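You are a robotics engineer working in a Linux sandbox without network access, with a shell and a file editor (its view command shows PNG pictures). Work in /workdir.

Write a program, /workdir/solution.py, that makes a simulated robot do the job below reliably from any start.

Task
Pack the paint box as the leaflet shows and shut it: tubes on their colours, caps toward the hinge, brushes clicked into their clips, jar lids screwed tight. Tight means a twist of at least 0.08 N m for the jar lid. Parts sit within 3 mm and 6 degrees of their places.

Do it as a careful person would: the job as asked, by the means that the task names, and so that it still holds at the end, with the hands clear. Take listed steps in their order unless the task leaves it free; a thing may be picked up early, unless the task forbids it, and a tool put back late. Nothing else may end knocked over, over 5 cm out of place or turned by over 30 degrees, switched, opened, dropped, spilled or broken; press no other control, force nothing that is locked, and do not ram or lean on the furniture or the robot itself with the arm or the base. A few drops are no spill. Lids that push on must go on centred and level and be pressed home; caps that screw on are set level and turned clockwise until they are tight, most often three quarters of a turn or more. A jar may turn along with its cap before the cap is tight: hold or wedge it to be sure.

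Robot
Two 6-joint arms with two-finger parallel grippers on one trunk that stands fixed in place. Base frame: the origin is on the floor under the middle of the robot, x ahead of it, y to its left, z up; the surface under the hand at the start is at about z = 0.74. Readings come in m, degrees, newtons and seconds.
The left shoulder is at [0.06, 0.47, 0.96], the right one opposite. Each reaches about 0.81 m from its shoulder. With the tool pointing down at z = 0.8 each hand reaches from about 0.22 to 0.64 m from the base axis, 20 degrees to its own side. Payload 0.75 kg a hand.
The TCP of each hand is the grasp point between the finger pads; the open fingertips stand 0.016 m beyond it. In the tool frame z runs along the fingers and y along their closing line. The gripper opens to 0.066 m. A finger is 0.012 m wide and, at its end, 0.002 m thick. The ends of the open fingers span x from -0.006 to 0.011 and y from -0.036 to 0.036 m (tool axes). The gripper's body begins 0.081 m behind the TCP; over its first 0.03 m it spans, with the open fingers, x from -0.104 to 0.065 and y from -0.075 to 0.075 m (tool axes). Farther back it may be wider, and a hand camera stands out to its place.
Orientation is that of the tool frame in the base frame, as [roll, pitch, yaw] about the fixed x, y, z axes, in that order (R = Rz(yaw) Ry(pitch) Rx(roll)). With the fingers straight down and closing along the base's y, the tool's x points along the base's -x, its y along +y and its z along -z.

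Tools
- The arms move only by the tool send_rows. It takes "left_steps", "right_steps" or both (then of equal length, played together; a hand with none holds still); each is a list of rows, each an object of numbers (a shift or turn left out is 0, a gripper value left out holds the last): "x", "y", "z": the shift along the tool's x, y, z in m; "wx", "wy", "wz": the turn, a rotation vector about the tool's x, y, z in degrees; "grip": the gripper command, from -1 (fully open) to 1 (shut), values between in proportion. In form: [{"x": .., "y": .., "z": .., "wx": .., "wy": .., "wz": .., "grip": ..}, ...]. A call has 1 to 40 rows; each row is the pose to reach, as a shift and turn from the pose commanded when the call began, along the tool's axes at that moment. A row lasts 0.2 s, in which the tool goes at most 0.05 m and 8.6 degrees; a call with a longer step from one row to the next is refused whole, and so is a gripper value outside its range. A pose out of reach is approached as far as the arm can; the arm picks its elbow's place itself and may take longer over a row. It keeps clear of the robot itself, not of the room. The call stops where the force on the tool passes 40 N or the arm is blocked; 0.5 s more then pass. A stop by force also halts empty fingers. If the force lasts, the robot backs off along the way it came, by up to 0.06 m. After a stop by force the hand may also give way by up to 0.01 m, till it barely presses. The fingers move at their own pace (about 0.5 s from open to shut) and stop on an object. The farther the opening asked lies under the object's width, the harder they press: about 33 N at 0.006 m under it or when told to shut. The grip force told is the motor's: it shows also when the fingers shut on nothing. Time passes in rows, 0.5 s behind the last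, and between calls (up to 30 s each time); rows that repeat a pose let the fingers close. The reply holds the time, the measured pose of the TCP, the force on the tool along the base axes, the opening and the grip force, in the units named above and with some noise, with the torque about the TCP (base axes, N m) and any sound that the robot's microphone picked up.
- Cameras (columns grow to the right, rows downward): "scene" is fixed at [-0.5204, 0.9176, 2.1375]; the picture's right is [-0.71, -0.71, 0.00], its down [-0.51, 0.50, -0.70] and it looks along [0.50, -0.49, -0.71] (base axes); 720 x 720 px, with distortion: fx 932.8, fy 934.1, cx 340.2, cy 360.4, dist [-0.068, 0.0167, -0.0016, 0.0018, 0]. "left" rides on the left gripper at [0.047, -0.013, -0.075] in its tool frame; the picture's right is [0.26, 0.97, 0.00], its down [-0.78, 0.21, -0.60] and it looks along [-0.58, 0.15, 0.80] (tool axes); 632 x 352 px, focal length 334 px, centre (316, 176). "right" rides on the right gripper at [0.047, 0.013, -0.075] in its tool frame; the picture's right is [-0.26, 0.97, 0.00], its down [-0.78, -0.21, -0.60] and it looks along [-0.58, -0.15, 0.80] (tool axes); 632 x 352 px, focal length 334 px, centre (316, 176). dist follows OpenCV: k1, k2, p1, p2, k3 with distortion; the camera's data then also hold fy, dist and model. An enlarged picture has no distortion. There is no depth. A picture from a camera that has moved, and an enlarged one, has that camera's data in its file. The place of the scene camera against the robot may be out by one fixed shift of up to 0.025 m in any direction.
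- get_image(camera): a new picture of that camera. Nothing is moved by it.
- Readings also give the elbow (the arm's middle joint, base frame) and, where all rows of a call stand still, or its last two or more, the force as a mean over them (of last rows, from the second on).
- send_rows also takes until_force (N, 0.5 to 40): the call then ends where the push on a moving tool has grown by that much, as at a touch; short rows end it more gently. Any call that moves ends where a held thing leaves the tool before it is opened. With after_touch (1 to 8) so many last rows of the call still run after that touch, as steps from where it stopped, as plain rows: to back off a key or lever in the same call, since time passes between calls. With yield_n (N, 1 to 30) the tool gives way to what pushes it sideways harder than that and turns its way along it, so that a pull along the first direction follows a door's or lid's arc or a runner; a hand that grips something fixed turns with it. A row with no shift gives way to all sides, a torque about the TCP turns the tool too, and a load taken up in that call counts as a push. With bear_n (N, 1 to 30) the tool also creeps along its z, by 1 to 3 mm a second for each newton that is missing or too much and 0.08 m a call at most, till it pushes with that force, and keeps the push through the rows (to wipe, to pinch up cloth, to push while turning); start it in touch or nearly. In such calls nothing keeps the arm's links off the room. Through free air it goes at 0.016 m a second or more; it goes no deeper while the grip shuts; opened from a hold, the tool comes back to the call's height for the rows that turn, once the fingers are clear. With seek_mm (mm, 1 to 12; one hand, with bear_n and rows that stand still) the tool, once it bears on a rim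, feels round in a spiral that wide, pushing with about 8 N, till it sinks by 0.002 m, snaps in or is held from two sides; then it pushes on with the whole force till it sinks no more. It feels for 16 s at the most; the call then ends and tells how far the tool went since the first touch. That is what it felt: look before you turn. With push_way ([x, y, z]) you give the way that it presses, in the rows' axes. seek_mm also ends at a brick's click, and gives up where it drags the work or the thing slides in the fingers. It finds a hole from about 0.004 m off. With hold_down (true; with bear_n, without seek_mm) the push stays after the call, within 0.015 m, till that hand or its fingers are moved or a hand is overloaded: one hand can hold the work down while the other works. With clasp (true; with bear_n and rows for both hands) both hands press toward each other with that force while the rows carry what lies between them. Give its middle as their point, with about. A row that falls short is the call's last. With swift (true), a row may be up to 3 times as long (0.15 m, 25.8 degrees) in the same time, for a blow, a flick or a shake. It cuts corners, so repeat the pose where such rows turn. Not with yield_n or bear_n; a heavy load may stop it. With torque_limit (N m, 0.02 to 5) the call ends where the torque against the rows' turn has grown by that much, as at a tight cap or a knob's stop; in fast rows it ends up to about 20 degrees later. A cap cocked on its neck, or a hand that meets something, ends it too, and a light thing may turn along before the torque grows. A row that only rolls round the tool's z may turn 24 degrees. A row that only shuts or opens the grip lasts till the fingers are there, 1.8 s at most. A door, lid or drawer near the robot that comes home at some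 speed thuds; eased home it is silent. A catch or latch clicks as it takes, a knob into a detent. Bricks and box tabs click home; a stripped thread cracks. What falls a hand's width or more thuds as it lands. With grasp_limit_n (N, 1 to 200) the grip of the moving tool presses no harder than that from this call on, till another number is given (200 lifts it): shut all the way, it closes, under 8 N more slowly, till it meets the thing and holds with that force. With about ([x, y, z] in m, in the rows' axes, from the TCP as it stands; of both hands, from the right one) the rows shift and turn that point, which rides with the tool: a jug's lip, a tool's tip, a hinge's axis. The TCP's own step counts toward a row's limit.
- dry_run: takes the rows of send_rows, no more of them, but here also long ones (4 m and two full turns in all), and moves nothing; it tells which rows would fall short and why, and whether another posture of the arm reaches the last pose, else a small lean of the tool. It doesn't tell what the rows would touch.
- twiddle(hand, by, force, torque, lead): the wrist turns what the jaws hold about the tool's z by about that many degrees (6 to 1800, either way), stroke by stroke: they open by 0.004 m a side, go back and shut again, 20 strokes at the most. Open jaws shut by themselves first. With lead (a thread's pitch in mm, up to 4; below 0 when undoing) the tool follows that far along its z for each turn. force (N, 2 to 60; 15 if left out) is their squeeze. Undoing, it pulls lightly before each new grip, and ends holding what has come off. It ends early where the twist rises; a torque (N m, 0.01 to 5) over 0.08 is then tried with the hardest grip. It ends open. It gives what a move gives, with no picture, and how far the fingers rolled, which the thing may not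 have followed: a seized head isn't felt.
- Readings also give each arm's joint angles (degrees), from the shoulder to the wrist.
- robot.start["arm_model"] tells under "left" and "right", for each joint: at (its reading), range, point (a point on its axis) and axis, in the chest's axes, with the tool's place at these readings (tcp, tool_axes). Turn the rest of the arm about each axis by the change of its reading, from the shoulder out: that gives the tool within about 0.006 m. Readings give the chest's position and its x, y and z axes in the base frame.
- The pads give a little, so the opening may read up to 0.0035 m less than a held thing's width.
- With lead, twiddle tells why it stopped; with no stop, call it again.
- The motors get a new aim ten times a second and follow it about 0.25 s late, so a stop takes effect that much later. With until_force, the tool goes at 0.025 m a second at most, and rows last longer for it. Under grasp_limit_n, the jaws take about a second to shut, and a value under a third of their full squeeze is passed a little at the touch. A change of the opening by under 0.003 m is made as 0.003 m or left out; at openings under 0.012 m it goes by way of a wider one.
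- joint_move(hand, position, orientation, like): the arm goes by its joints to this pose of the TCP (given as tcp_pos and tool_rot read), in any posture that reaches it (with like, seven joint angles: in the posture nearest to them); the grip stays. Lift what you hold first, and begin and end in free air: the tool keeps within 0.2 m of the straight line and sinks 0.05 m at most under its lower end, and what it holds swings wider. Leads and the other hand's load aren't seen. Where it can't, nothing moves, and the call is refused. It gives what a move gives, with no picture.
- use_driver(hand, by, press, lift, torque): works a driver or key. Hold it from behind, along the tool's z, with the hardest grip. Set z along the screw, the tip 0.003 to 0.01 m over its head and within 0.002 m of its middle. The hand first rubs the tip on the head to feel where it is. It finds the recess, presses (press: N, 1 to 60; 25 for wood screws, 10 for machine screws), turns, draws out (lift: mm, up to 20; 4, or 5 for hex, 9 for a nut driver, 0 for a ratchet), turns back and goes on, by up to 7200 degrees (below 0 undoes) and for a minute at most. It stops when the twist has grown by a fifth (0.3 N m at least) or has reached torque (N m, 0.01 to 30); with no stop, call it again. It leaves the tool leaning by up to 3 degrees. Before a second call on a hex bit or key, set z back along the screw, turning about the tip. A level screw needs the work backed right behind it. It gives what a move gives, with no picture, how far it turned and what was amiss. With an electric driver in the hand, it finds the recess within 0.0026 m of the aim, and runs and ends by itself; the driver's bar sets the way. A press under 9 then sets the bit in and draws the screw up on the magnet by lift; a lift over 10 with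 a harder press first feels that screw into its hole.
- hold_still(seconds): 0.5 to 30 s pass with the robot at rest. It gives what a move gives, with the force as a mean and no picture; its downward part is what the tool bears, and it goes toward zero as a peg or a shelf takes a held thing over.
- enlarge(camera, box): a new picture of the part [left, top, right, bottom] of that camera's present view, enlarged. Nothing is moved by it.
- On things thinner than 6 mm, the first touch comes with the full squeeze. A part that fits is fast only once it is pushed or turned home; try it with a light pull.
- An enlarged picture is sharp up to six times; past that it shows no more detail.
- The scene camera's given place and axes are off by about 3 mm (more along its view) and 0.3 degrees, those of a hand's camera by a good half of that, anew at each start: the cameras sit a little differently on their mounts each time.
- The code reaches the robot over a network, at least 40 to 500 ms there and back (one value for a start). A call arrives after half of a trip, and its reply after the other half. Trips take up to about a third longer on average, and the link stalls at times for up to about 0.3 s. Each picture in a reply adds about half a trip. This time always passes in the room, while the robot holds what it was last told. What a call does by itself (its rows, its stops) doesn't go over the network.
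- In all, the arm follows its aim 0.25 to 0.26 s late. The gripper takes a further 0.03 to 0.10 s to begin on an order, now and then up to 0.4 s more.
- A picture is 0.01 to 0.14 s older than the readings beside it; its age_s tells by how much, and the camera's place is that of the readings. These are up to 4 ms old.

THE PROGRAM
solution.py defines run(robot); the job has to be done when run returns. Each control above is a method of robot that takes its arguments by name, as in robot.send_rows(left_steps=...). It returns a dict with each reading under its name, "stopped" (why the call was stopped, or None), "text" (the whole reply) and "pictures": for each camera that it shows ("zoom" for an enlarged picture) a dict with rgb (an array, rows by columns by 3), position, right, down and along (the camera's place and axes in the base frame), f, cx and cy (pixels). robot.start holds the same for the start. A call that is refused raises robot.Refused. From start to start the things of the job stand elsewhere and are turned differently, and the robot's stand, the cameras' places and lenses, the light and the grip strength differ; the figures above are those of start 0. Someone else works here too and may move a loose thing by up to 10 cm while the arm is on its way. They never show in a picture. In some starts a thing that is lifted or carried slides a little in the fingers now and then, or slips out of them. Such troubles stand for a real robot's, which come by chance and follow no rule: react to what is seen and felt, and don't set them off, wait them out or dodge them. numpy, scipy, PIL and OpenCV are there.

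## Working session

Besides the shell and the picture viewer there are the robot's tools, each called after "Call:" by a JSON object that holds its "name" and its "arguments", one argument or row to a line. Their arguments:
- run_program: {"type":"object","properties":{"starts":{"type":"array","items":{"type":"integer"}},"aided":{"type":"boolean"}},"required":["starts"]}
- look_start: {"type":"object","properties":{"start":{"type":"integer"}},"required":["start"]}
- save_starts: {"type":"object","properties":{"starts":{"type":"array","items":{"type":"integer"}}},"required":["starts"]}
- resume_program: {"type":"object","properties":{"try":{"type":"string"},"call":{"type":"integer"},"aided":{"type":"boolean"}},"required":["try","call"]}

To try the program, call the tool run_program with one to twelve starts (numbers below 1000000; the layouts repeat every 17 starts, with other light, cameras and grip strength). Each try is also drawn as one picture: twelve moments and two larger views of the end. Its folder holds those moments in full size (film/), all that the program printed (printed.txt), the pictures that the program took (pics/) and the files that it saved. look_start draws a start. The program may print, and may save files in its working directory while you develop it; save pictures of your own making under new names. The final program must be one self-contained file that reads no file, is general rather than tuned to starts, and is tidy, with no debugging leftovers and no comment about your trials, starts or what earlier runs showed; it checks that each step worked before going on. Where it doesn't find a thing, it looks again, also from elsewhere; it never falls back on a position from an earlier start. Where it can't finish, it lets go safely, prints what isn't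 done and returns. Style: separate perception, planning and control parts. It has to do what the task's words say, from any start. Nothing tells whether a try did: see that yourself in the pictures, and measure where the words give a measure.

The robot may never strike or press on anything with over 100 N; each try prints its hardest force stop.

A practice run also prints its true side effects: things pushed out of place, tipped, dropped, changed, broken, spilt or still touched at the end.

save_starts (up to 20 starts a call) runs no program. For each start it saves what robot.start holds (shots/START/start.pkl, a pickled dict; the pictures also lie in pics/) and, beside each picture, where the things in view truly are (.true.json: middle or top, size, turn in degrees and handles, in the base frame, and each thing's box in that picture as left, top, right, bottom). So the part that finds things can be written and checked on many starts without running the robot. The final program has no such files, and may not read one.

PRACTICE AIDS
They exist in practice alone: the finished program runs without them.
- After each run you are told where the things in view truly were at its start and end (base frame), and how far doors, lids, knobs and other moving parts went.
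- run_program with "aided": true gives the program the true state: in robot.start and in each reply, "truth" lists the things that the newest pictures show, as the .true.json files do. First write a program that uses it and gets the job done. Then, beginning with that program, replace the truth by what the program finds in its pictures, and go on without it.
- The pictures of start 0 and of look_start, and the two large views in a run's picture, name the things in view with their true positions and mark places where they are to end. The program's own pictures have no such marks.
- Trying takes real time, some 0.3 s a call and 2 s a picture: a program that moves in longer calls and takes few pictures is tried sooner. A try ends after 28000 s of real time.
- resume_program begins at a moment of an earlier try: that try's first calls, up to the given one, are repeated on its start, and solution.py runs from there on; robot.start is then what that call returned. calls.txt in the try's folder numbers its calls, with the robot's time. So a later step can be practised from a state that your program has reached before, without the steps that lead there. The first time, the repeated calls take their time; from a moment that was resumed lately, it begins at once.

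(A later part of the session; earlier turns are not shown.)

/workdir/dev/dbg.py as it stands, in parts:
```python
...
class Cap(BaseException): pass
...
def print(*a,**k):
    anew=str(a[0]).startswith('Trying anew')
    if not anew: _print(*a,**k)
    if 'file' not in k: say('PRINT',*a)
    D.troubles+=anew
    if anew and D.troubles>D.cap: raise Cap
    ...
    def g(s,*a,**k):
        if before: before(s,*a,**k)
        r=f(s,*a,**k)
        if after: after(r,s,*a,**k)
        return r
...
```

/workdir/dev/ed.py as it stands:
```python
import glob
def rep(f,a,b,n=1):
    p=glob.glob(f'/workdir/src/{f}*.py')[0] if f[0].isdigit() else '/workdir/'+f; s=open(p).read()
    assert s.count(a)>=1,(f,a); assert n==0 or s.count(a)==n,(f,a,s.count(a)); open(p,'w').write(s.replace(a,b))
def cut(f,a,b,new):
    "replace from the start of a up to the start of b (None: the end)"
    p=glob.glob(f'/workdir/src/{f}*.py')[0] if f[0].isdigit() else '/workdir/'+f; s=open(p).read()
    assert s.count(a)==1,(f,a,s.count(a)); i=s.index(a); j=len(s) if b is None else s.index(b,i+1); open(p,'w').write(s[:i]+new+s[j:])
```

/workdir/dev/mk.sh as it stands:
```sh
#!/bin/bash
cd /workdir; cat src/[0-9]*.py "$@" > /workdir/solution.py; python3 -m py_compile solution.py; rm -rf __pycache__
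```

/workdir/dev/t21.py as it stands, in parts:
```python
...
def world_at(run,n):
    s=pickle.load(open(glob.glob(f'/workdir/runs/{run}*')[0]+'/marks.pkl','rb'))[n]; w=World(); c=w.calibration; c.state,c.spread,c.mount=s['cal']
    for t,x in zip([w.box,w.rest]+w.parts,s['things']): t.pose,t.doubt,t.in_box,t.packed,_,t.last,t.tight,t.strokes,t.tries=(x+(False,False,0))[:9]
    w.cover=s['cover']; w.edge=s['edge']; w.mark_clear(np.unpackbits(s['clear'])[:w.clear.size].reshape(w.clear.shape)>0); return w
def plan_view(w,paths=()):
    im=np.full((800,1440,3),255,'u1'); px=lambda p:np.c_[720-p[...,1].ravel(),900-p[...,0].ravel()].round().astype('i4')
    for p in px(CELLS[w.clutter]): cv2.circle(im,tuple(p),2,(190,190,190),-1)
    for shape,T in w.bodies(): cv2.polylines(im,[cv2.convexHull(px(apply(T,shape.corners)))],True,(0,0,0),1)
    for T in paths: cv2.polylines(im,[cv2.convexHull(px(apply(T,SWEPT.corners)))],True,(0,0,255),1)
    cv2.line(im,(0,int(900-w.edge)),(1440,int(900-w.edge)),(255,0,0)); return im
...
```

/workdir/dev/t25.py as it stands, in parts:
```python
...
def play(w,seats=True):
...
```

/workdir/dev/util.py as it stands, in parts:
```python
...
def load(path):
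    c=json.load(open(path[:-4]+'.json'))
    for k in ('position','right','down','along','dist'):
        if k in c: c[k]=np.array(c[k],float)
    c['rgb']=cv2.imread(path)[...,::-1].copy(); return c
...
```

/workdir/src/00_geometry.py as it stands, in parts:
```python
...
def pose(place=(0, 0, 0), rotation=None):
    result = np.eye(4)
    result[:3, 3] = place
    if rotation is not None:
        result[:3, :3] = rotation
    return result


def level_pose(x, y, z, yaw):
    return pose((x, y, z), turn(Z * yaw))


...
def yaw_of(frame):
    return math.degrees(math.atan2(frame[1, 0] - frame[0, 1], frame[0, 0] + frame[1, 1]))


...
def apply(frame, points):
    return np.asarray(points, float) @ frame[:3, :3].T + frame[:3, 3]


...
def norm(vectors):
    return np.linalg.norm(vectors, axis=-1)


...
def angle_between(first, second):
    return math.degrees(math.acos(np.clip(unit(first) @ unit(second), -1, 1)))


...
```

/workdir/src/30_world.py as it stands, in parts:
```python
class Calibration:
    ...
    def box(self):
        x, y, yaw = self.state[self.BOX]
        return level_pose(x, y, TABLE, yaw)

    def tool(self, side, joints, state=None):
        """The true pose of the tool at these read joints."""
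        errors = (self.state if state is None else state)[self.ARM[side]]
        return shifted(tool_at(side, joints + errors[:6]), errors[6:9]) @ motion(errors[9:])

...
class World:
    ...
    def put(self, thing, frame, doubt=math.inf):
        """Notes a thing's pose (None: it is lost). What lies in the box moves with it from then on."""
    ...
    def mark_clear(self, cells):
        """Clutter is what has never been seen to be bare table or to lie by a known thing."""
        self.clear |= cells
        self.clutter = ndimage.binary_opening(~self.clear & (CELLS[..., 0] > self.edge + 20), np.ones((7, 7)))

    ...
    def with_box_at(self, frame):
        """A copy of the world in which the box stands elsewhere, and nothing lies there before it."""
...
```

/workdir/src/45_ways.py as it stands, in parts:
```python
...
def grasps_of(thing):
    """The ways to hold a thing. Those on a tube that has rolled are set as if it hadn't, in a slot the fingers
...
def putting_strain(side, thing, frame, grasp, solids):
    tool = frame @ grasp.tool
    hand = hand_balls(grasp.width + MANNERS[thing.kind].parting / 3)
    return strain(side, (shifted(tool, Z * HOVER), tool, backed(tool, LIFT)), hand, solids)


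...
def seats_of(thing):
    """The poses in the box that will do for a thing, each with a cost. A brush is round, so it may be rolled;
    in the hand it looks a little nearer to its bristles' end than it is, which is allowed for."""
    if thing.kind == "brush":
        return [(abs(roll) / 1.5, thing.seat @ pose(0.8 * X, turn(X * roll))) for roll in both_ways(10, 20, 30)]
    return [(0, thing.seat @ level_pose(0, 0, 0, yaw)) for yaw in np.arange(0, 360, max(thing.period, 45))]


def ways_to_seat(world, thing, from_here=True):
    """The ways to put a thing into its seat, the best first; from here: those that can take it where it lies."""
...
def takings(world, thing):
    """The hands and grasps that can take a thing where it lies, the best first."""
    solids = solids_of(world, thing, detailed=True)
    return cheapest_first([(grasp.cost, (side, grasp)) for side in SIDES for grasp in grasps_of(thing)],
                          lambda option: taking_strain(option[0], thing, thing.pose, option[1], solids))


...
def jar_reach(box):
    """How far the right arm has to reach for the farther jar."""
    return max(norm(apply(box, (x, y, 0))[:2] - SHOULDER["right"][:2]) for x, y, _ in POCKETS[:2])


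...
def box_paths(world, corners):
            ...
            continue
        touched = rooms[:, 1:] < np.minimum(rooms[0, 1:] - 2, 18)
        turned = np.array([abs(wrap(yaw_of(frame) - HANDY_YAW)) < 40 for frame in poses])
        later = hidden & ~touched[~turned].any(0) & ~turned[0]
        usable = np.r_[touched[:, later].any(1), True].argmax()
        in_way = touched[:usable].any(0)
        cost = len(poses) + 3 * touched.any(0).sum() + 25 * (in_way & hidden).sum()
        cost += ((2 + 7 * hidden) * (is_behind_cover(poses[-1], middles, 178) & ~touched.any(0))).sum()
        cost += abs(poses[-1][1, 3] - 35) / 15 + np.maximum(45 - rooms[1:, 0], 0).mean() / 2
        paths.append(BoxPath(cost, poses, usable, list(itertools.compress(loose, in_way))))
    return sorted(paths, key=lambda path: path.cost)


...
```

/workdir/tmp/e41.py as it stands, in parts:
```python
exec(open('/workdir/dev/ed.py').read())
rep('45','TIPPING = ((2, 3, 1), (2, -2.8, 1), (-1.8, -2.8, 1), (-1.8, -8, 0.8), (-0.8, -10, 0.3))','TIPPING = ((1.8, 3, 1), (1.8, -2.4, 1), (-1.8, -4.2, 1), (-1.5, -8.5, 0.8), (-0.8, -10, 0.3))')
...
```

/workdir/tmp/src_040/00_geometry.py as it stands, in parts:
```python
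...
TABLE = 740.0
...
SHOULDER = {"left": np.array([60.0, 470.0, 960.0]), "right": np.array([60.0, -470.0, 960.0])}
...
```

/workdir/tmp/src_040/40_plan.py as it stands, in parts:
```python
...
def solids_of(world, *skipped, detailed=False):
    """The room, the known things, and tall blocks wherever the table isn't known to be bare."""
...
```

```bash
cd /workdir && sed -n 331,650p src/60_job.py
```

```text
    def withdraw(self, arm):
        """Takes a hand out from among the things, along its axis or upward, whichever the joints allow."""
        if arm.load is None:
            arm.grip(min(WIDE, arm.opening + 8))
        tools = [backed(arm.tool, LIFT), shifted(arm.tool, Z * 40)][arm.load is not None:]
        tools = [tool for tool in tools if joint_room(joints_at(arm.side, tool)) > -3]
        if tools:
            arm.move(tools[0], step=10, free=False)
        else:
            arm.follow([np.clip(arm.joints - (0, 6, 0, 0, 0, 0), JOINT_LOW, JOINT_HIGH)], step=15, free=False)

    def recover(self):
        """After trouble: draws the hands back, and puts down what they still hold."""
        for arm in self.arms.values():
            if arm.load is not None and not arm.holds:
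                self.world.put_in_hand(arm.load, arm.tool @ arm.held)
                self.world.put(arm.load, None)
                arm.load = None
            if solids_of(self.world, arm.load).clearance(arm_balls(arm.side, arm.joints, hand_balls(arm.opening))) < 25:
                self.withdraw(arm)
            arm.set_aim()
        if self.world.box.pose is not None:
            self.find_box()
        for arm in self.arms.values():
            if arm.load is not None:
                self.set_down(arm, self.place_for_load(arm))

    def leave_load(self, arm):
        """Lowers the held thing on to whatever lies under it, and lets go."""
        height = apply(arm.tool @ arm.held, arm.load.shape.corners)[:, 2].min() - TABLE
        arm.move(shifted(arm.tool, -Z * height), step=10, free=False, expect_stop=True, until_force=12)
        self.draw_back(arm, self.let_go(arm))

    def place_for_load(self, arm):
        """Where the held thing came from, if that was outside the box and is still free; else a free spot."""
        world, thing = self.world, arm.load
        if footprint_distance(OPEN_BOX, world.box.pose, apply(arm.origin, thing.shape.corners)[:, :2]).min() > 5:
            return arm.origin
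        grasp = Grasp(inverse(arm.held), arm.width, arm.width, 0)
        way = next(ways_aside(world, thing, [world.box.pose], [(arm.side, grasp)]), None)
        return free_poses(world, thing, [arm.side], [world.box.pose])[0] if way is None else way.goal


class Packer(Handler):
    """The steps of the leaflet."""

    def attempt(self, step, *arguments, tries=6):
        """Repeats a step, with a recovery after each trouble, till it tells that it has worked."""
        for count in range(tries):
            try:
                if any(arm.load for arm in self.arms.values()):
                    self.recover()
                if step(*arguments, count):
                    return True
            except Exception as trouble:
                print(f"Trying anew: {trouble}.")
                for _ in range(3):
                        self.recover()
                        break
        return False

    def pack(self, thing, _):
        """Takes a thing to its seat, by way of a better spot on the table if no grasp suits both ends."""
        skip, thing.tries = SKIPS[thing.tries % len(SKIPS)], thing.tries + 1
        self.bring_box(skip)
        self.locate(thing)
        if thing.kind == "brush" or not in_seat(thing):
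            ways = () if is_cocked(thing) else ways_to_seat(self.world, thing)
            way = self.first_within_reach(ways, self.world.box.pose, skip)
            if in_slot(thing) and (way is None or (tilt_of(thing.in_box) > 6 and thing.tries % 3)):
                self.flatten(thing)
            elif way is None:
                if not self.set_aside(thing, [self.world.box.pose], skip):
                    raise Trouble(f"there is no way to move the {thing}")
                return False
            else:
                self.take(way)
                self.insert(self.arms[way.side], way.goal)
        if thing.kind != "brush":
            thing.packed = in_seat(thing) or not self.unseated([thing], 2)
        return thing.packed

    def insert(self, arm, seat):
        """Lines the held thing up over its seat by looks, lowers it in, and lets go. A brush has to click."""
        thing, manner, clicked = arm.load, MANNERS[arm.load.kind], Listener(self.link, "snap")
        lower = self.tip_in if thing.kind in POCKETED else self.lower
        if thing.kind == "lid":
            lower = functools.partial(self.press_on, heights=[])
        self.hover(arm, shifted(seat @ inverse(arm.held), Z * HOVER))
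        for count, nudge in enumerate(NUDGES):
            for height in (manner.entry + 7, manner.entry)[count > 0:]:
                tool = self.look_past_load(arm) @ seat @ inverse(arm.held)
                tool = shifted(tool, tool[:3, :2] @ nudge * (1, 1, 0))
                arm.settle(shifted(tool, Z * height))
            if lower(arm, tool):
                break
            self.calibration.loosen_box(1, 0.3)
            arm.move(shifted(tool, Z * (manner.entry + 7)), step=8)
        else:
            raise Trouble(f"the {thing} doesn't go in")
        self.let_go(arm)
        try:
            self.draw_back(arm, thing)
            if thing.kind == "brush" and not clicked() and in_seat(thing):
                self.click_in(thing, clicked)
        finally:
            thing.packed = thing.kind == "brush" and clicked()

    def lower(self, arm, tool):
        """Whether the held tube or brush goes down into its seat."""
        tool = shifted(tool, Z * drop_height(arm.load, tool, arm.width))
        arm.move(tool, step=4, free=False)
        if arm.height_over(tool) > 2.9:
            return False
        if arm.load.kind == "tube":
            arm.settle(tool, within=1.1, tries=2)
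        return True

    def tip_in(self, arm, tool):
        """Whether the held tin or jar goes into its pocket, one corner first."""
        above, dipped, led, deeper, righted = plan_tipping(self.world, arm.side, arm.load, arm.held, tool)
        arm.settle(above, within=1.2)
        arm.settle(dipped, within=1.2, tries=2)
        arm.move(led, step=3, free=False)
        arm.move(deeper, step=3, free=False)
        if arm.height_over(deeper) > 3.3:
            arm.move(above, step=4, free=False)
            return False
        arm.move(righted, tool, step=3, free=False)
        if arm.height_over(tool) > 3.5:
            raise Trouble(f"the {arm.load} has turned in the fingers")
        return True

    def press_on(self, arm, tool, heights):
        """Whether the held lid sinks over its jar's neck under a light push, lower than where the rim has stopped it
        before. If that is in doubt, it is turned back as it rises, so that the thread can't lift the jar."""
        arm.move(shifted(tool, -Z * 3), step=4, free=False)
        heights.append(arm.height_over(tool))
        if heights[-1] < max(0.2, min(max(heights), 4) - 2.2):
            arm.lean(0)
            return True
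        if heights[-1] < 1.5:
            middle = (tool @ arm.held)[:3, 3]
            arm.move(*(level_pose(*middle + Z * up, angle) @ pose(-middle) @ tool for up, angle in ((2, 2), (3, 28))),
                     free=False)
        return False

    def poise(self, point, yaws, *skipped):
        """Brings shut fingertips close over a point of the box; gives the arm and the pose in which they touch it."""
        joints = {side: arm.joints for side, arm in self.arms.items()}
        side, tool = plan_touch(self.world, point, yaws, joints, *skipped)
        arm = self.arms[side]
        if self.world.cover:
            self.hover(arm, backed(tool, 40), 0)
            self.eyes.see_box(self.eyes.hand_view(side))
        else:
            self.travel(arm, self.world.box.pose @ backed(tool, 40), 0)
        tool = self.world.box.pose @ tool
        arm.settle(shifted(tool, Z * 12), within=1.2)
        return arm, tool

    def click_in(self, brush, clicked):
        """Presses a brush that lies in its clips, with the fingertips across it so that they can't slide off."""
        arm, tool = self.poise(brush.seat[:3, 3] + Z * BRUSH_RADIUS[brush.colour], (90, 270), brush)
        arm.move(shifted(tool, -Z * 1.5), step=4, free=False)
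        arm.press((6, 12, 18, 24, 30), lambda: clicked() or not is_near(arm.tool, tool, 7, 8))
        arm.move(shifted(arm.tool, Z * 12), step=6, free=False, expect_stop=True)
        self.draw_back(arm, brush)

    def flatten(self, tube):
        """Rights a tube that lies tilted in its slot: its flat end is tipped to the floor, and then its round end."""
        flat_end, round_end = (*apply(tube.in_box, -28 * Y)[:2], FLOOR + 7.5), apply(tube.seat, (0, 27, 9))
        arm, tool = self.poise(flat_end, (0, 180), tube)
        second = shifted(tool, self.world.box.pose[:3, :3] @ (round_end - flat_end))
        arm.move(tool, step=2, free=False)
        arm.move(shifted(tool, Z * 26), step=4, free=False)
        arm.settle(shifted(second, Z * 14), within=1.2)
        arm.move(second, step=2, free=False)
        self.world.put(tube, self.world.box.pose @ tube.seat, 7)
        self.draw_back(arm, tube)

    def unseated(self, parts, looks):
        """Those of the parts that aren't seen in their seats in so many good looks; their poses are in doubt then."""
        used = {side: [] for side in SIDES}
        for _ in range(looks):
            if parts:
                points = [apply(self.world.box.pose @ part.seat, part.shape.half * grid((-1, 1), (-1, 1), (1,)))
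                          for part in parts]
                view = self.look_at(np.concatenate(points), 200 if len(parts) == 1 else 250, used=used)
                if self.eyes.see_box(view):
                    parts = [part for part in parts if not self.eyes.finds_seated(view, part)]
        for part in parts:
            part.packed, part.tight, part.doubt = False, False, 15
        return parts

    def screw(self, lid, count):
        """Turns a lid on its jar, stroke by stroke, till it is down and takes the twist."""
        if count and self.unseated([lid], 3) and not self.pack(lid, count):
            return False
        for _ in range(6):
            side, grasp = plan_screwing(self.world, lid)
            arm = self.arms[side]
            self.come_in(arm, lid, grasp, over_jar)
            if not in_seat(lid):
                raise Trouble("the lid is cocked")
            force, stride = (9, 80) if lid.strokes < 2 else (13, 26)
            arm.grip(0, force)
            if abs(arm.opening - grasp.width) > 4:
                raise Trouble("the hand has missed the lid")
            first_spin, lid.strokes = arm.joints[5], lid.strokes + 1
            resisted = arm.twist(LAST_SPIN, TWIST, stride)
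            sunk = Z * THREAD_PITCH * (first_spin - arm.joints[5]) / 360
            self.world.put(lid, shifted(over_jar(self.world, lid), sunk), 5)
            arm.release(9)
            arm.move(backed(arm.tool, 45), step=10, free=False)
            arm.set_aim()
            if resisted:
                view = self.eyes.hand_view(side)
                lid.tight = self.eyes.see_box(view) and self.eyes.is_down(view, lid)
                if lid.tight:
                    break
        return lid.tight

    def inspect(self, count):
        """Looks into the box once more; what isn't seen in its seat counts as not packed."""
        world = self.world
        self.find_box()
        open_jars = [jar for jar, lid in zip(world.jars, world.lids) if not lid.packed]
        self.unseated([part for part in world.tubes + [world.tin] + open_jars + world.lids if part.packed], 4)
        return True

    def shut(self, count):
        """Eases the box's lid down by its edge and presses it home."""
        if self.is_open():
            self.bring_box()
            self.fix_box()
            self.ease_down(*plan_shutting(self.world))
            if self.is_open():
                return False
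        self.find_box()
        arm, tool = self.poise((0, -88, 61), range(0, 360, 45), *self.world.parts)
        arm.move(tool, step=8, free=False)
        arm.press((8, 16, 25), Listener(self.link, "click"))
        is_flush = abs(arm.height_over(tool)) < 6
        arm.move(backed(tool, BACK), free=False)
        return not self.is_open() and is_flush

    def is_open(self):
        self.park()
        if not self.eyes.see_cover(self.eyes.scene_view(self.world.box.pose[:3, 3], 300)):
            self.world.cover = COVER_OPEN
            if not self.eyes.see_cover(self.look_at(self.box_points(), 340)):
                raise Trouble("the box's lid is not to be seen")
        return self.world.cover > 0

    def ease_down(self, side, choice):
        arm, tools = self.arms[side], shutting_tools(np.eye(4), *choice)
        self.hover(arm, tools[0], SHUTTING[0][2])
        for tool, (angle, _, opening, _) in zip(tools[1:], SHUTTING[1:]):
            arm.move(self.world.box.pose @ tool, opening=opening, step=14, free=angle == COVER_OPEN)

    def do_job(self):
        """Goes through the leaflet, and gives the list of what is left undone."""
        world = self.world
        if not self.attempt(self.begin, tries=3):
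            return ["the box was not found, so nothing is packed"]
        for _ in range(3):
            for group in (world.tubes, world.brushes, [world.tin] + world.jars, world.lids):
                for part in group * 3:
                    if not part.packed:
                        self.attempt(self.pack, part, tries=4)
                    if part.kind == "lid" and part.packed and not part.tight:
                        self.attempt(self.screw, part, tries=3)
            self.attempt(self.inspect, tries=2)
            undone = [f"the {part} is not in its place" for part in world.parts if not part.packed]
            undone += ["a jar lid is not tight" for lid in world.lids if not lid.tight]
            if not undone:
                return [] if self.attempt(self.shut, tries=4) else ["the box is not shut"]
        return undone + ["the box is not shut"]

    def begin(self, count):
        self.get_ready()
        self.survey(self.world.parts)
        return True

    def stand_down(self):
        """Lets go of what the hands still hold and takes them clear."""
        if any(arm.load for arm in self.arms.values()):
            with contextlib.suppress(Trouble):
                self.recover()
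        for arm in self.arms.values():
            with contextlib.suppress(Trouble):
                if arm.load is not None:
                    self.leave_load(arm)
                self.park(arm)


class Listener:
    """Tells whether a sound has come since it began to listen."""

    def __init__(self, link, word):
        self.sounds, self.first, self.word = link.sounds, len(link.sounds), word

    def __call__(self):
        return any(self.word in sound for sound in self.sounds[self.first:])


def run(robot):
    packer = Packer(robot)
    undone = packer.do_job()
    packer.stand_down()
    print("Not done: " + "; ".join(undone) + "." if undone else "The paint box is packed and shut.")
```

```bash
cd /workdir && time python3 dev/t25.py 041_start31 2>&1 | cut -c1-200
```

```text
041_start31 [522.  57.] 9 edge 224.0
   aside white tube left [436. 312.] -> [330. 480.] 
   aside red tube left [321. 264.] -> [610. 460.] 
   drag left [-92. -16.  10.] tilt 0 6 of 6 [355. 120.] -90 footing 54 2s 
   covered None 1.1s
   aside blue tube left [580. 256.] -> [450. 340.] 
    red brush right press left 0 
    blue brush right press left 0 
   NO WAY ASIDE black brush
real	0m33.479s
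user	0m33.506s
sys	0m0.167s
```

```bash
cd /workdir && cat dev/t21.py && cat > dev/t35.py <<'EOF'
src=open('/workdir/dev/t25.py').read().split("if __name__=='__main__'")[0]; exec(src)
run='041_start31'
ms=sorted(pickle.load(open(glob.glob(f'/workdir/runs/{run}*')[0]+'/marks.pkl','rb')))
w=world_at(run,ms[1])
play(w)
p=w.brushes[2]
print(p,p.pose[:3,3].round(),yaw_of(p.pose),w.box.pose[:3,3])
print('takings',[(s,round(g.cost,1),round(angle_between(g.tool[:3,2],-Z))) for s,g in itertools.islice(takings(w,p),10)])
print('onward',[(x.side,round(x.grasp.cost,1)) for x in itertools.islice(ways_to_seat(w,p,from_here=False),10)])
pickle.dump(w,open('/workdir/tmp/w35.pkl','wb')) if False else None
for y in (120,100,80,60):
    l=w.with_box_at(level_pose(355,y,TABLE,-90)); t=l.brushes[2]
    print(y,[(s,round(g.cost,1)) for s,g in itertools.islice(takings(l,t),4)],[(x.side,round(x.grasp.cost,1)) for x in itertools.islice(ways_to_seat(l,t),4)],[(x.side,round(x.grasp.cost,1)) for x in itertools.islice(ways_to_seat(l,t,False),4)])
EOF
python3 dev/t35.py 2>&1 | tail -9 | cut -c1-300
```

```text
# plan view of a run's world at a mark
exec(open('/workdir/dev/replay.py').read())
def world_at(run,n):
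    s=pickle.load(open(glob.glob(f'/workdir/runs/{run}*')[0]+'/marks.pkl','rb'))[n]; w=World(); c=w.calibration; c.state,c.spread,c.mount=s['cal']
    for t,x in zip([w.box,w.rest]+w.parts,s['things']): t.pose,t.doubt,t.in_box,t.packed,_,t.last,t.tight,t.strokes,t.tries=(x+(False,False,0))[:9]
    w.cover=s['cover']; w.edge=s['edge']; w.mark_clear(np.unpackbits(s['clear'])[:w.clear.size].reshape(w.clear.shape)>0); return w
def plan_view(w,paths=()):
    im=np.full((800,1440,3),255,'u1'); px=lambda p:np.c_[720-p[...,1].ravel(),900-p[...,0].ravel()].round().astype('i4')
    for p in px(CELLS[w.clutter]): cv2.circle(im,tuple(p),2,(190,190,190),-1)
    for shape,T in w.bodies(): cv2.polylines(im,[cv2.convexHull(px(apply(T,shape.corners)))],True,(0,0,0),1)
    for T in paths: cv2.polylines(im,[cv2.convexHull(px(apply(T,SWEPT.corners)))],True,(0,0,255),1)
    cv2.line(im,(0,int(900-w.edge)),(1440,int(900-w.edge)),(255,0,0)); return im
if __name__=='__main__':
    w=world_at(sys.argv[1],int(sys.argv[2])); t=time.time(); P=box_paths(w,box_corners(w)); print(len(P),time.time()-t,[(round(p.cost,1),len(p.poses),p.usable,list(map(str,p.in_way))) for p in P[:3]])
    cv2.imwrite('/workdir/tmp/a.png',cv2.resize(plan_view(w,P[0].poses[:P[0].usable] if P else ()),None,fx=.75,fy=.75,interpolation=cv2.INTER_AREA))
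    blue brush right press left 0 
   NO WAY ASIDE black brush
black brush [ 451. -189.  758.] 10.801769120826764 [355. 120. 740.]
takings [('right', 0.0, 0), ('right', 0.3, 8), ('right', 0.3, 8), ('right', 0.6, 15), ('right', 0.6, 15), ('right', 0.9, 17), ('right', 0.9, 17), ('right', 0.9, 17), ('right', 0.9, 17), ('right', 1.0, 14)]
onward [('left', 0.3), ('left', 0.9), ('left', 0.9), ('left', 1.0), ('left', 1.6), ('left', 1.6), ('left', 2.0), ('left', 2.3), ('left', 2.6), ('left', 2.6)]
120 [('right', 0.0), ('right', 0.3), ('right', 0.3), ('right', 0.6)] [] [('left', 0.3), ('left', 0.9), ('left', 0.9), ('left', 1.0)]
100 [('right', 0.0), ('right', 0.3), ('right', 0.3), ('right', 0.6)] [('right', 3.6), ('right', 2.6), ('right', 12.6), ('right', 1.6)] [('left', 0.3), ('left', 0.9), ('left', 0.9), ('left', 1.0)]
80 [('right', 0.0), ('right', 0.3), ('right', 0.3), ('right', 0.6)] [('right', 2.6), ('right', 3.6), ('right', 1.9), ('right', 2.6)] [('left', 0.3), ('left', 0.9), ('left', 0.9), ('left', 1.0)]
60 [('right', 0.0), ('right', 0.3), ('right', 0.3), ('right', 0.6)] [('right', 2.6), ('right', 3.6), ('right', 2.6), ('right', 1.6)] [('left', 0.3), ('left', 0.9), ('left', 0.9), ('left', 1.0)]
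```

```bash
cd /workdir && python3 - <<'EOF'
import pickle,glob
print(sorted(pickle.load(open('runs/041_start31/marks.pkl','rb')))[:5])
EOF
python3 dev/t21.py 041_start31 $(python3 -c "import pickle;print(sorted(pickle.load(open('runs/041_start31/marks.pkl','rb')))[1])"); ls runs | tail -40 | tr '\n' ' '
```

```text
[30, 38, 65, 145, 167]
114 1.0656976699829102 [(np.float64(75.7), 14, np.int64(9), ['white tube', 'blue tube']), (np.float64(76.7), 15, np.int64(9), ['white tube', 'blue tube']), (np.float64(76.8), 14, np.int64(9), ['white tube', 'blue tube'])]
033_start11 033_start3 033_start5 033_start6 034_start3 035_start3 036_start3 037_start1 037_start3 037_start6 037_start8 038_start1 039_start10 039_start13 039_start2 039_start4 039_start6 039_start7 039_start8 039_start9 040_start10 040_start14 040_start15 040_start16 040_start2 040_start6 040_start8 040_start9 041_start17 041_start18 041_start19 041_start20 041_start22 041_start23 041_start25 041_start26 041_start29 041_start31 041_start32 041_start33 
```

View /workdir/tmp/a.png

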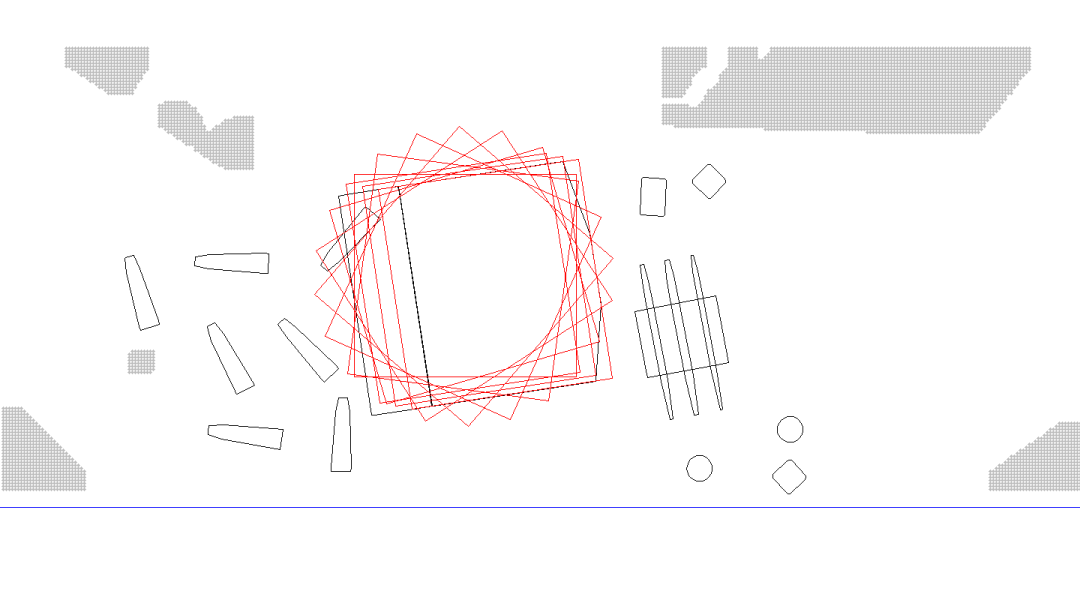

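```bash
cd /workdir && cat > dev/t35.py <<'EOF'
src=open('/workdir/dev/t25.py').read().split("if __name__=='__main__'")[0]; exec(src)
w=world_at('041_start31',38)
for p in w.parts:
    if p.kind!='brush': w.put(p,None)
w.mark_clear(np.ones_like(w.clear))
for x in (345,370,400,430,460):
  for yaw in (-95,-85):
    row=[]
    for y in (-20,20,60,80,90,100,110,120):
        l=w.with_box_at(level_pose(x,y,TABLE,yaw)); t=l.brushes[2]; S=solids_of(l,t,l.rest,detailed=True)
        best=min(g.cost+c+putting_strain('right',t,l.box.pose@s,g,S) for g in grasps_of(t) if g.opening>12 and abs(yaw_of(g.tool))>90 for c,s in seats_of(t)[:3])
        row.append('%d:%.0f(%.0f,%.0f)'%(y,best,norm(apply(l.box.pose,t.seat[:3,3])[:2]-SHOULDER['right'][:2]),jar_reach(l.box.pose)))
    print(x,yaw,*row)
EOF
time python3 dev/t35.py 2>&1 | tail -12 | cut -c1-300; grep -h "PRINT.*edge" runs/041_*/log.txt | head; python3 - <<'EOF'
import pickle,glob
for r in sorted(glob.glob('/workdir/runs/04[01]_*')+glob.glob('/workdir/runs/039_*')+['/workdir/runs/033_start11']):
    try:
        m=pickle.load(open(r+'/marks.pkl','rb')); k=sorted(m); s=m[k[-1]]; b=s['things'][0][0]
        print(r[-12:],int(r.split('start')[1])%17,s['edge'],b[:2,3].round(),end=' | ')
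    except Exception as e: print(r,e)
EOF
```

```text
345 -95 -20:1(596,424) 20:3(628,457) 60:4(661,490) 80:6(678,507) 90:6(686,516) 100:7(695,524) 110:9(703,533) 120:10(712,542)
345 -85 -20:1(605,435) 20:3(637,467) 60:5(670,499) 80:7(687,516) 90:8(696,524) 100:9(704,533) 110:11(713,541) 120:12(722,550)
370 -95 -20:2(612,440) 20:3(643,471) 60:6(675,504) 80:7(692,520) 90:8(700,529) 100:9(708,537) 110:11(717,546) 120:12(725,554)
370 -85 -20:2(620,452) 20:3(652,482) 60:7(684,514) 80:9(701,530) 90:10(709,538) 100:12(717,546) 110:13(726,554) 120:20(734,563)
400 -95 -20:3(632,460) 20:3(662,490) 60:7(693,521) 80:10(709,537) 90:11(717,545) 100:12(725,554) 110:14(734,562) 120:inf(742,570)
400 -85 -20:3(639,473) 20:4(670,502) 60:9(702,532) 80:12(718,548) 90:14(726,556) 100:24(734,564) 110:inf(742,572) 120:inf(751,580)
430 -95 -20:3(652,481) 20:6(682,510) 60:11(712,540) 80:13(727,555) 90:19(735,563) 100:inf(743,571) 110:inf(751,579) 120:inf(759,587)
430 -85 -20:3(659,494) 20:8(689,522) 60:14(720,551) 80:24(736,567) 90:inf(744,574) 100:inf(752,582) 110:inf(760,590) 120:inf(768,598)
460 -95 -20:5(673,503) 20:9(702,531) 60:19(731,560) 80:inf(747,575) 90:inf(754,582) 100:inf(762,590) 110:inf(770,598) 120:inf(777,605)
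460 -85 -20:6(680,517) 20:12(709,544) 60:inf(739,572) 80:inf(754,586) 90:inf(762,594) 100:inf(770,601) 110:inf(778,609) 120:inf(786,616)
/033_start11 11 196.0 [370. 123.] | /039_start10 10 228.0 [368.  63.] | /039_start13 13 196.0 [355.  -2.] | s/039_start2 2 276.0 [398.  52.] | s/039_start4 4 196.0 [372.  -1.] | s/039_start6 6 228.0 [354.  39.] | s/039_start7 7 280.0 [401.  37.] | s/039_start8 8 340.0 [459.  42.] | /workdir/runs/039_start9 list index out of range
/040_start10 10 228.0 [372.  63.] | /040_start14 14 224.0 [374.  84.] | /040_start15 15 196.0 [358.  45.] | /040_start16 16 196.0 [371.  36.] | s/040_start2 2 280.0 [398.  42.] | s/040_start6 6 228.0 [354.  33.] | s/040_start8 8 340.0 [463.  43.] | s/040_start9 9 276.0 [493.  89.] | /041_start17 0 236.0 [372.  27.] | /041_start18 1 236.0 [377.  34.] | /041_start19 2 280.0 [394.  48.] | /041_start20 3 236.0 [372.  53.] | /041_start22 5 232.0 [355.  39.] | /041_start23 6 232.0 [365.  36.] | /041_start25 8 328.0 [444.  46.] | /041_start26 9 280.0 [396.  44.] | /041_start29 12 196.0 [374.  75.] | /041_start31 14 224.0 [366. 125.] | /041_start32 15 196.0 [356.  49.] | /041_start33 16 196.0 [365.  30.] | 
real	0m20.384s
user	0m20.365s
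sys	0m0.093s
```

```bash
cd /workdir && python3 - <<'EOF'
exec(open('dev/ed.py').read())
rep('45','cost += abs(poses[-1][1, 3] - 35) / 15 + np.maximum','cost += ((poses[-1][1, 3] - 35) / 22) ** 2 + np.maximum')
EOF
(python3 dev/t25.py 041_start31 033_start11 041_start18 041_start22 041_start33 041_start20 041_start26 041_start25 040_start14 > tmp/t25a.txt 2>&1 &  python3 dev/t25.py 041_start17 041_start19 041_start23 041_start29 041_start32 039_start10 039_start13 039_start4 039_start7 > tmp/t25b.txt 2>&1; wait); cat tmp/t25a.txt tmp/t25b.txt | grep -v "brush .* press" | cut -c1-150
```

```text
041_start31 [522.  57.] 9 edge 224.0
   aside white tube left [436. 312.] -> [330. 480.] 
   NO WAY ASIDE blue tube
   drag left [-92. -16.  10.] tilt 0 8 of 13 [530. 100.] -90 footing 171 4s 
   aside red tube left [321. 264.] -> [430. 320.] 
   aside tin right [ 638. -150.] -> [ 430. -320.] 
   drag left [-26. -16.  10.] tilt 0 5 of 5 [370.  60.] -90 footing 70 2s 
   covered None 0.3s
033_start11 [463. 131.] -89 edge 196.0
   drag left [  7. -16.  10.] tilt 0 5 of 5 [370. 120.] -90 footing 98 2s 
   covered None 0.3s
   missing lid
041_start18 [473. -38.] -92 edge 236.0
   aside white tube left [458. 197.] -> [430. 260.] 
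   aside red tube left [313. 170.] -> [450. 560.] 
   drag right [  7. -16.  10.] tilt 0 4 of 4 [370.  20.] -90 footing 58 2s 
   covered None 0.4s
041_start22 [578.  25.] 1 edge 232.0
   aside white tube left [412. 216.] -> [470. 380.] 
   aside yellow tube left [282. 181.] -> [390. 520.] 
   drag left [-144.    0.   24.] tilt 0 7 of 7 [370.  60.] -90 footing 62 2s 
   covered None 0.5s
041_start33 [405. -36.] 178 edge 196.0
   aside red tube left [268. 166.] -> [450. 400.] 
   aside blue tube left [412. 191.] -> [410. 240.] 
   drag right [  7. -16.  10.] tilt 0 6 of 6 [370.  40.] -90 footing 57 2s 
   covered None 0.4s
   missing blue brush
041_start20 [563. -17.] -173 edge 236.0
   aside white tube left [459. 234.] -> [470. 460.] 
   NO WAY ASIDE red tube
   aside blue tube left [307.  95.] -> [450. 560.] 
   NO WAY ASIDE red tube
   drag left [ 40. -64.  11.] tilt 15 6 of 6 [370.  60.] -90 footing 58 14s 
   covered None 0.2s
   missing tin
041_start26 [533.  73.] 88 edge 280.0
   aside yellow tube left [374. 277.] -> [450. 520.] 
   aside orange tube left [536. 322.] -> [510. 360.] 
   drag left [144. -20.  24.] tilt 0 9 of 16 [520. 100.] -140 footing 105 4s 
   drag left [  7. -16.  10.] tilt 0 4 of 4 [395.  40.] -90 footing 39 2s 
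   covered None 0.2s
041_start25 [574. -35.] 90 edge 328.0
   aside yellow tube left [616. 182.] -> [450. 380.] 
   aside red tube left [465. 191.] -> [470. 520.] 
   drag right [-144.    0.   24.] tilt 0 6 of 15 [533.  20.] 18 footing 69 3s 
   drag right [-92. -65.  10.] tilt 0 2 of 9 [533.  20.] -18 footing 74 2s 
   drag left [-92. -16.  10.] tilt 0 7 of 7 [443.  40.] -90 footing 39 1s 
   covered None 0.2s
   aside white tube left [730. 234.] -> [530. 460.] 
040_start14 [522.  58.] 9 edge 224.0
   aside blue tube left [577. 256.] -> [410. 520.] 
   aside tin right [ 636. -148.] -> [ 430. -320.] 
   drag left [-92. -16.  10.] tilt 0 8 of 13 [530. 100.] -90 footing 171 2s 
   aside red tube left [319. 265.] -> [430. 320.] 
   drag left [-26. -16.  10.] tilt 0 5 of 5 [370.  60.] -90 footing 70 2s 
   covered None 0.3s
   NO WAY ASIDE white tube
041_start17 [472.   7.] -85 edge 236.0
   aside red tube left [492. 220.] -> [430. 340.] 
   aside jar right [ 289. -131.] -> [ 450. -420.] 
   drag left [-59. -16.  10.] tilt 0 5 of 5 [370.   0.] -90 footing 58 3s 
   covered None 0.4s
041_start19 [501.   9.] -91 edge 280.0
   aside yellow tube left [321. 112.] -> [450. 320.] 
   drag left [-26. -65.  10.] tilt 0 4 of 4 [395.  40.] -90 footing 39 2s 
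   covered None 0.6s
   aside white tube left [583. 217.] -> [470. 560.] 
041_start23 [515. -43.] 91 edge 232.0
   aside white tube left [486. 181.] -> [490. 440.] 
   aside red tube left [317. 191.] -> [370. 260.] 
   drag left [144. -21.  24.] tilt 15 6 of 16 [495.  20.] 163 footing 127 3s 
   aside yellow tube left [268.  78.] -> [510. 560.] 
   drag left [  7. -64.  11.] tilt 15 10 of 10 [370.  40.] -90 footing 62 2s 
   covered None 0.3s
041_start29 [375.  74.] -88 edge 196.0
   covered None 0.8s
   missing jar
041_start32 [454.  61.] -98 edge 196.0
   aside red tube left [253.  11.] -> [490. 380.] 
   drag left [  7. -16.  10.] tilt 0 3 of 3 [355.  40.] -90 footing 83 3s 
   covered None 0.9s
   aside white tube left [275. 565.] -> [390. 240.] 
039_start10 [511.  22.] 104 edge 228.0
   aside white tube left [494. 258.] -> [430. 340.] 
   aside yellow tube left [372. 235.] -> [450. 520.] 
   drag left [144. -75.  24.] tilt 0 12 of 16 [460. 100.] -107 footing 97 5s 
   aside jar right [295. -84.] -> [ 450. -460.] 
   drag left [  7. -16.  10.] tilt 0 3 of 3 [370.  60.] -90 footing 66 2s 
   covered None 0.2s
039_start13 [424.   1.] -89 edge 196.0
   aside green tube left [241.  47.] -> [370. 200.] 
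   drag right [  7. -16.  10.] tilt 0 2 of 2 [355.   0.] -90 footing 83 3s 
   covered None 0.7s
   missing tin
039_start4 [508. -80.] -82 edge 196.0
   aside white tube right [ 239. -101.] -> [ 550. -400.] 
   drag right [  7. -16.  10.] tilt 0 5 of 5 [370.   0.] -90 footing 98 3s 
   covered None 0.3s
039_start7 [522. -69.] -90 edge 280.0
   aside white tube left [632. 150.] -> [430. 320.] 
   aside yellow tube left [425. 189.] -> [450. 520.] 
   aside red tube right [ 319. -137.] -> [ 510. -260.] 
   drag right [ 40. -16.  10.] tilt 0 5 of 5 [395.  40.] -90 footing 39 2s 
   covered None 0.4s
```

```bash
cd /workdir && cat > dev/t35.py <<'EOF'
src=open('/workdir/dev/t25.py').read().split("if __name__=='__main__'")[0]; exec(src)
run='040_start14'
ms=sorted(pickle.load(open(glob.glob(f'/workdir/runs/{run}*')[0]+'/marks.pkl','rb')))
w=world_at(run,ms[1])
play(w,False)
p=w.tubes[0]
print(p,p.pose[:3,3].round(),yaw_of(p.pose),w.box.pose[:3,3])
print('takings',[(s,round(g.cost,1),round(angle_between(g.tool[:3,2],-Z))) for s,g in itertools.islice(takings(w,p),10)])
print('onward',[(x.side,round(x.grasp.cost,1)) for x in itertools.islice(ways_to_seat(w,p,from_here=False),10)])
cv2.imwrite('/workdir/tmp/a.png',cv2.resize(plan_view(w),None,fx=.75,fy=.75,interpolation=cv2.INTER_AREA))
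EOF
python3 dev/t35.py 2>&1 | tail -3 | cut -c1-400
```

```text
white tube [ 729. -199.  749.] 2.2580312017037154 [370.  60. 740.]
takings []
onward [('left', 1.3), ('left', 1.3), ('left', 2.5), ('left', 2.5), ('left', 2.8), ('left', 2.8), ('left', 2.8), ('left', 2.8), ('left', 1.7), ('left', 1.7)]
```

View /workdir/tmp/a.png

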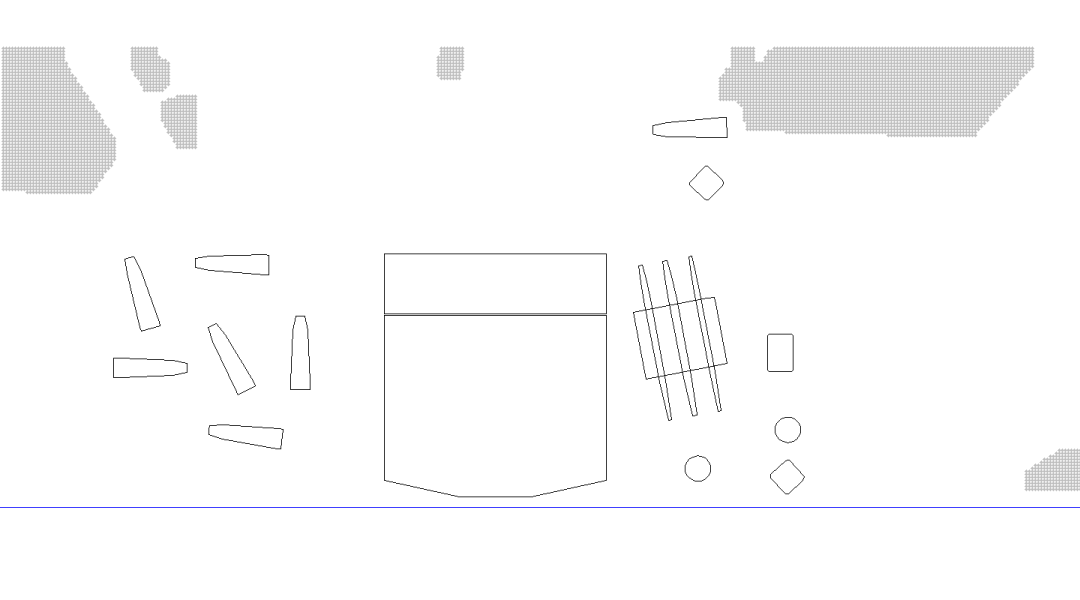

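```bash
cd /workdir && cp -r src tmp/src_041 && dev/mk.sh dev/dbg.py dev/r0.py && python3 -c "import ast;ast.parse(open('solution.py').read())" && cat dev/r0.py
```

```text
_run=run
def run(robot):
    if D.resume: Packer.begin=lambda s,c:True
    try: _run(robot)
    except Cap: print('CAPPED')
    finally: dsave()
```

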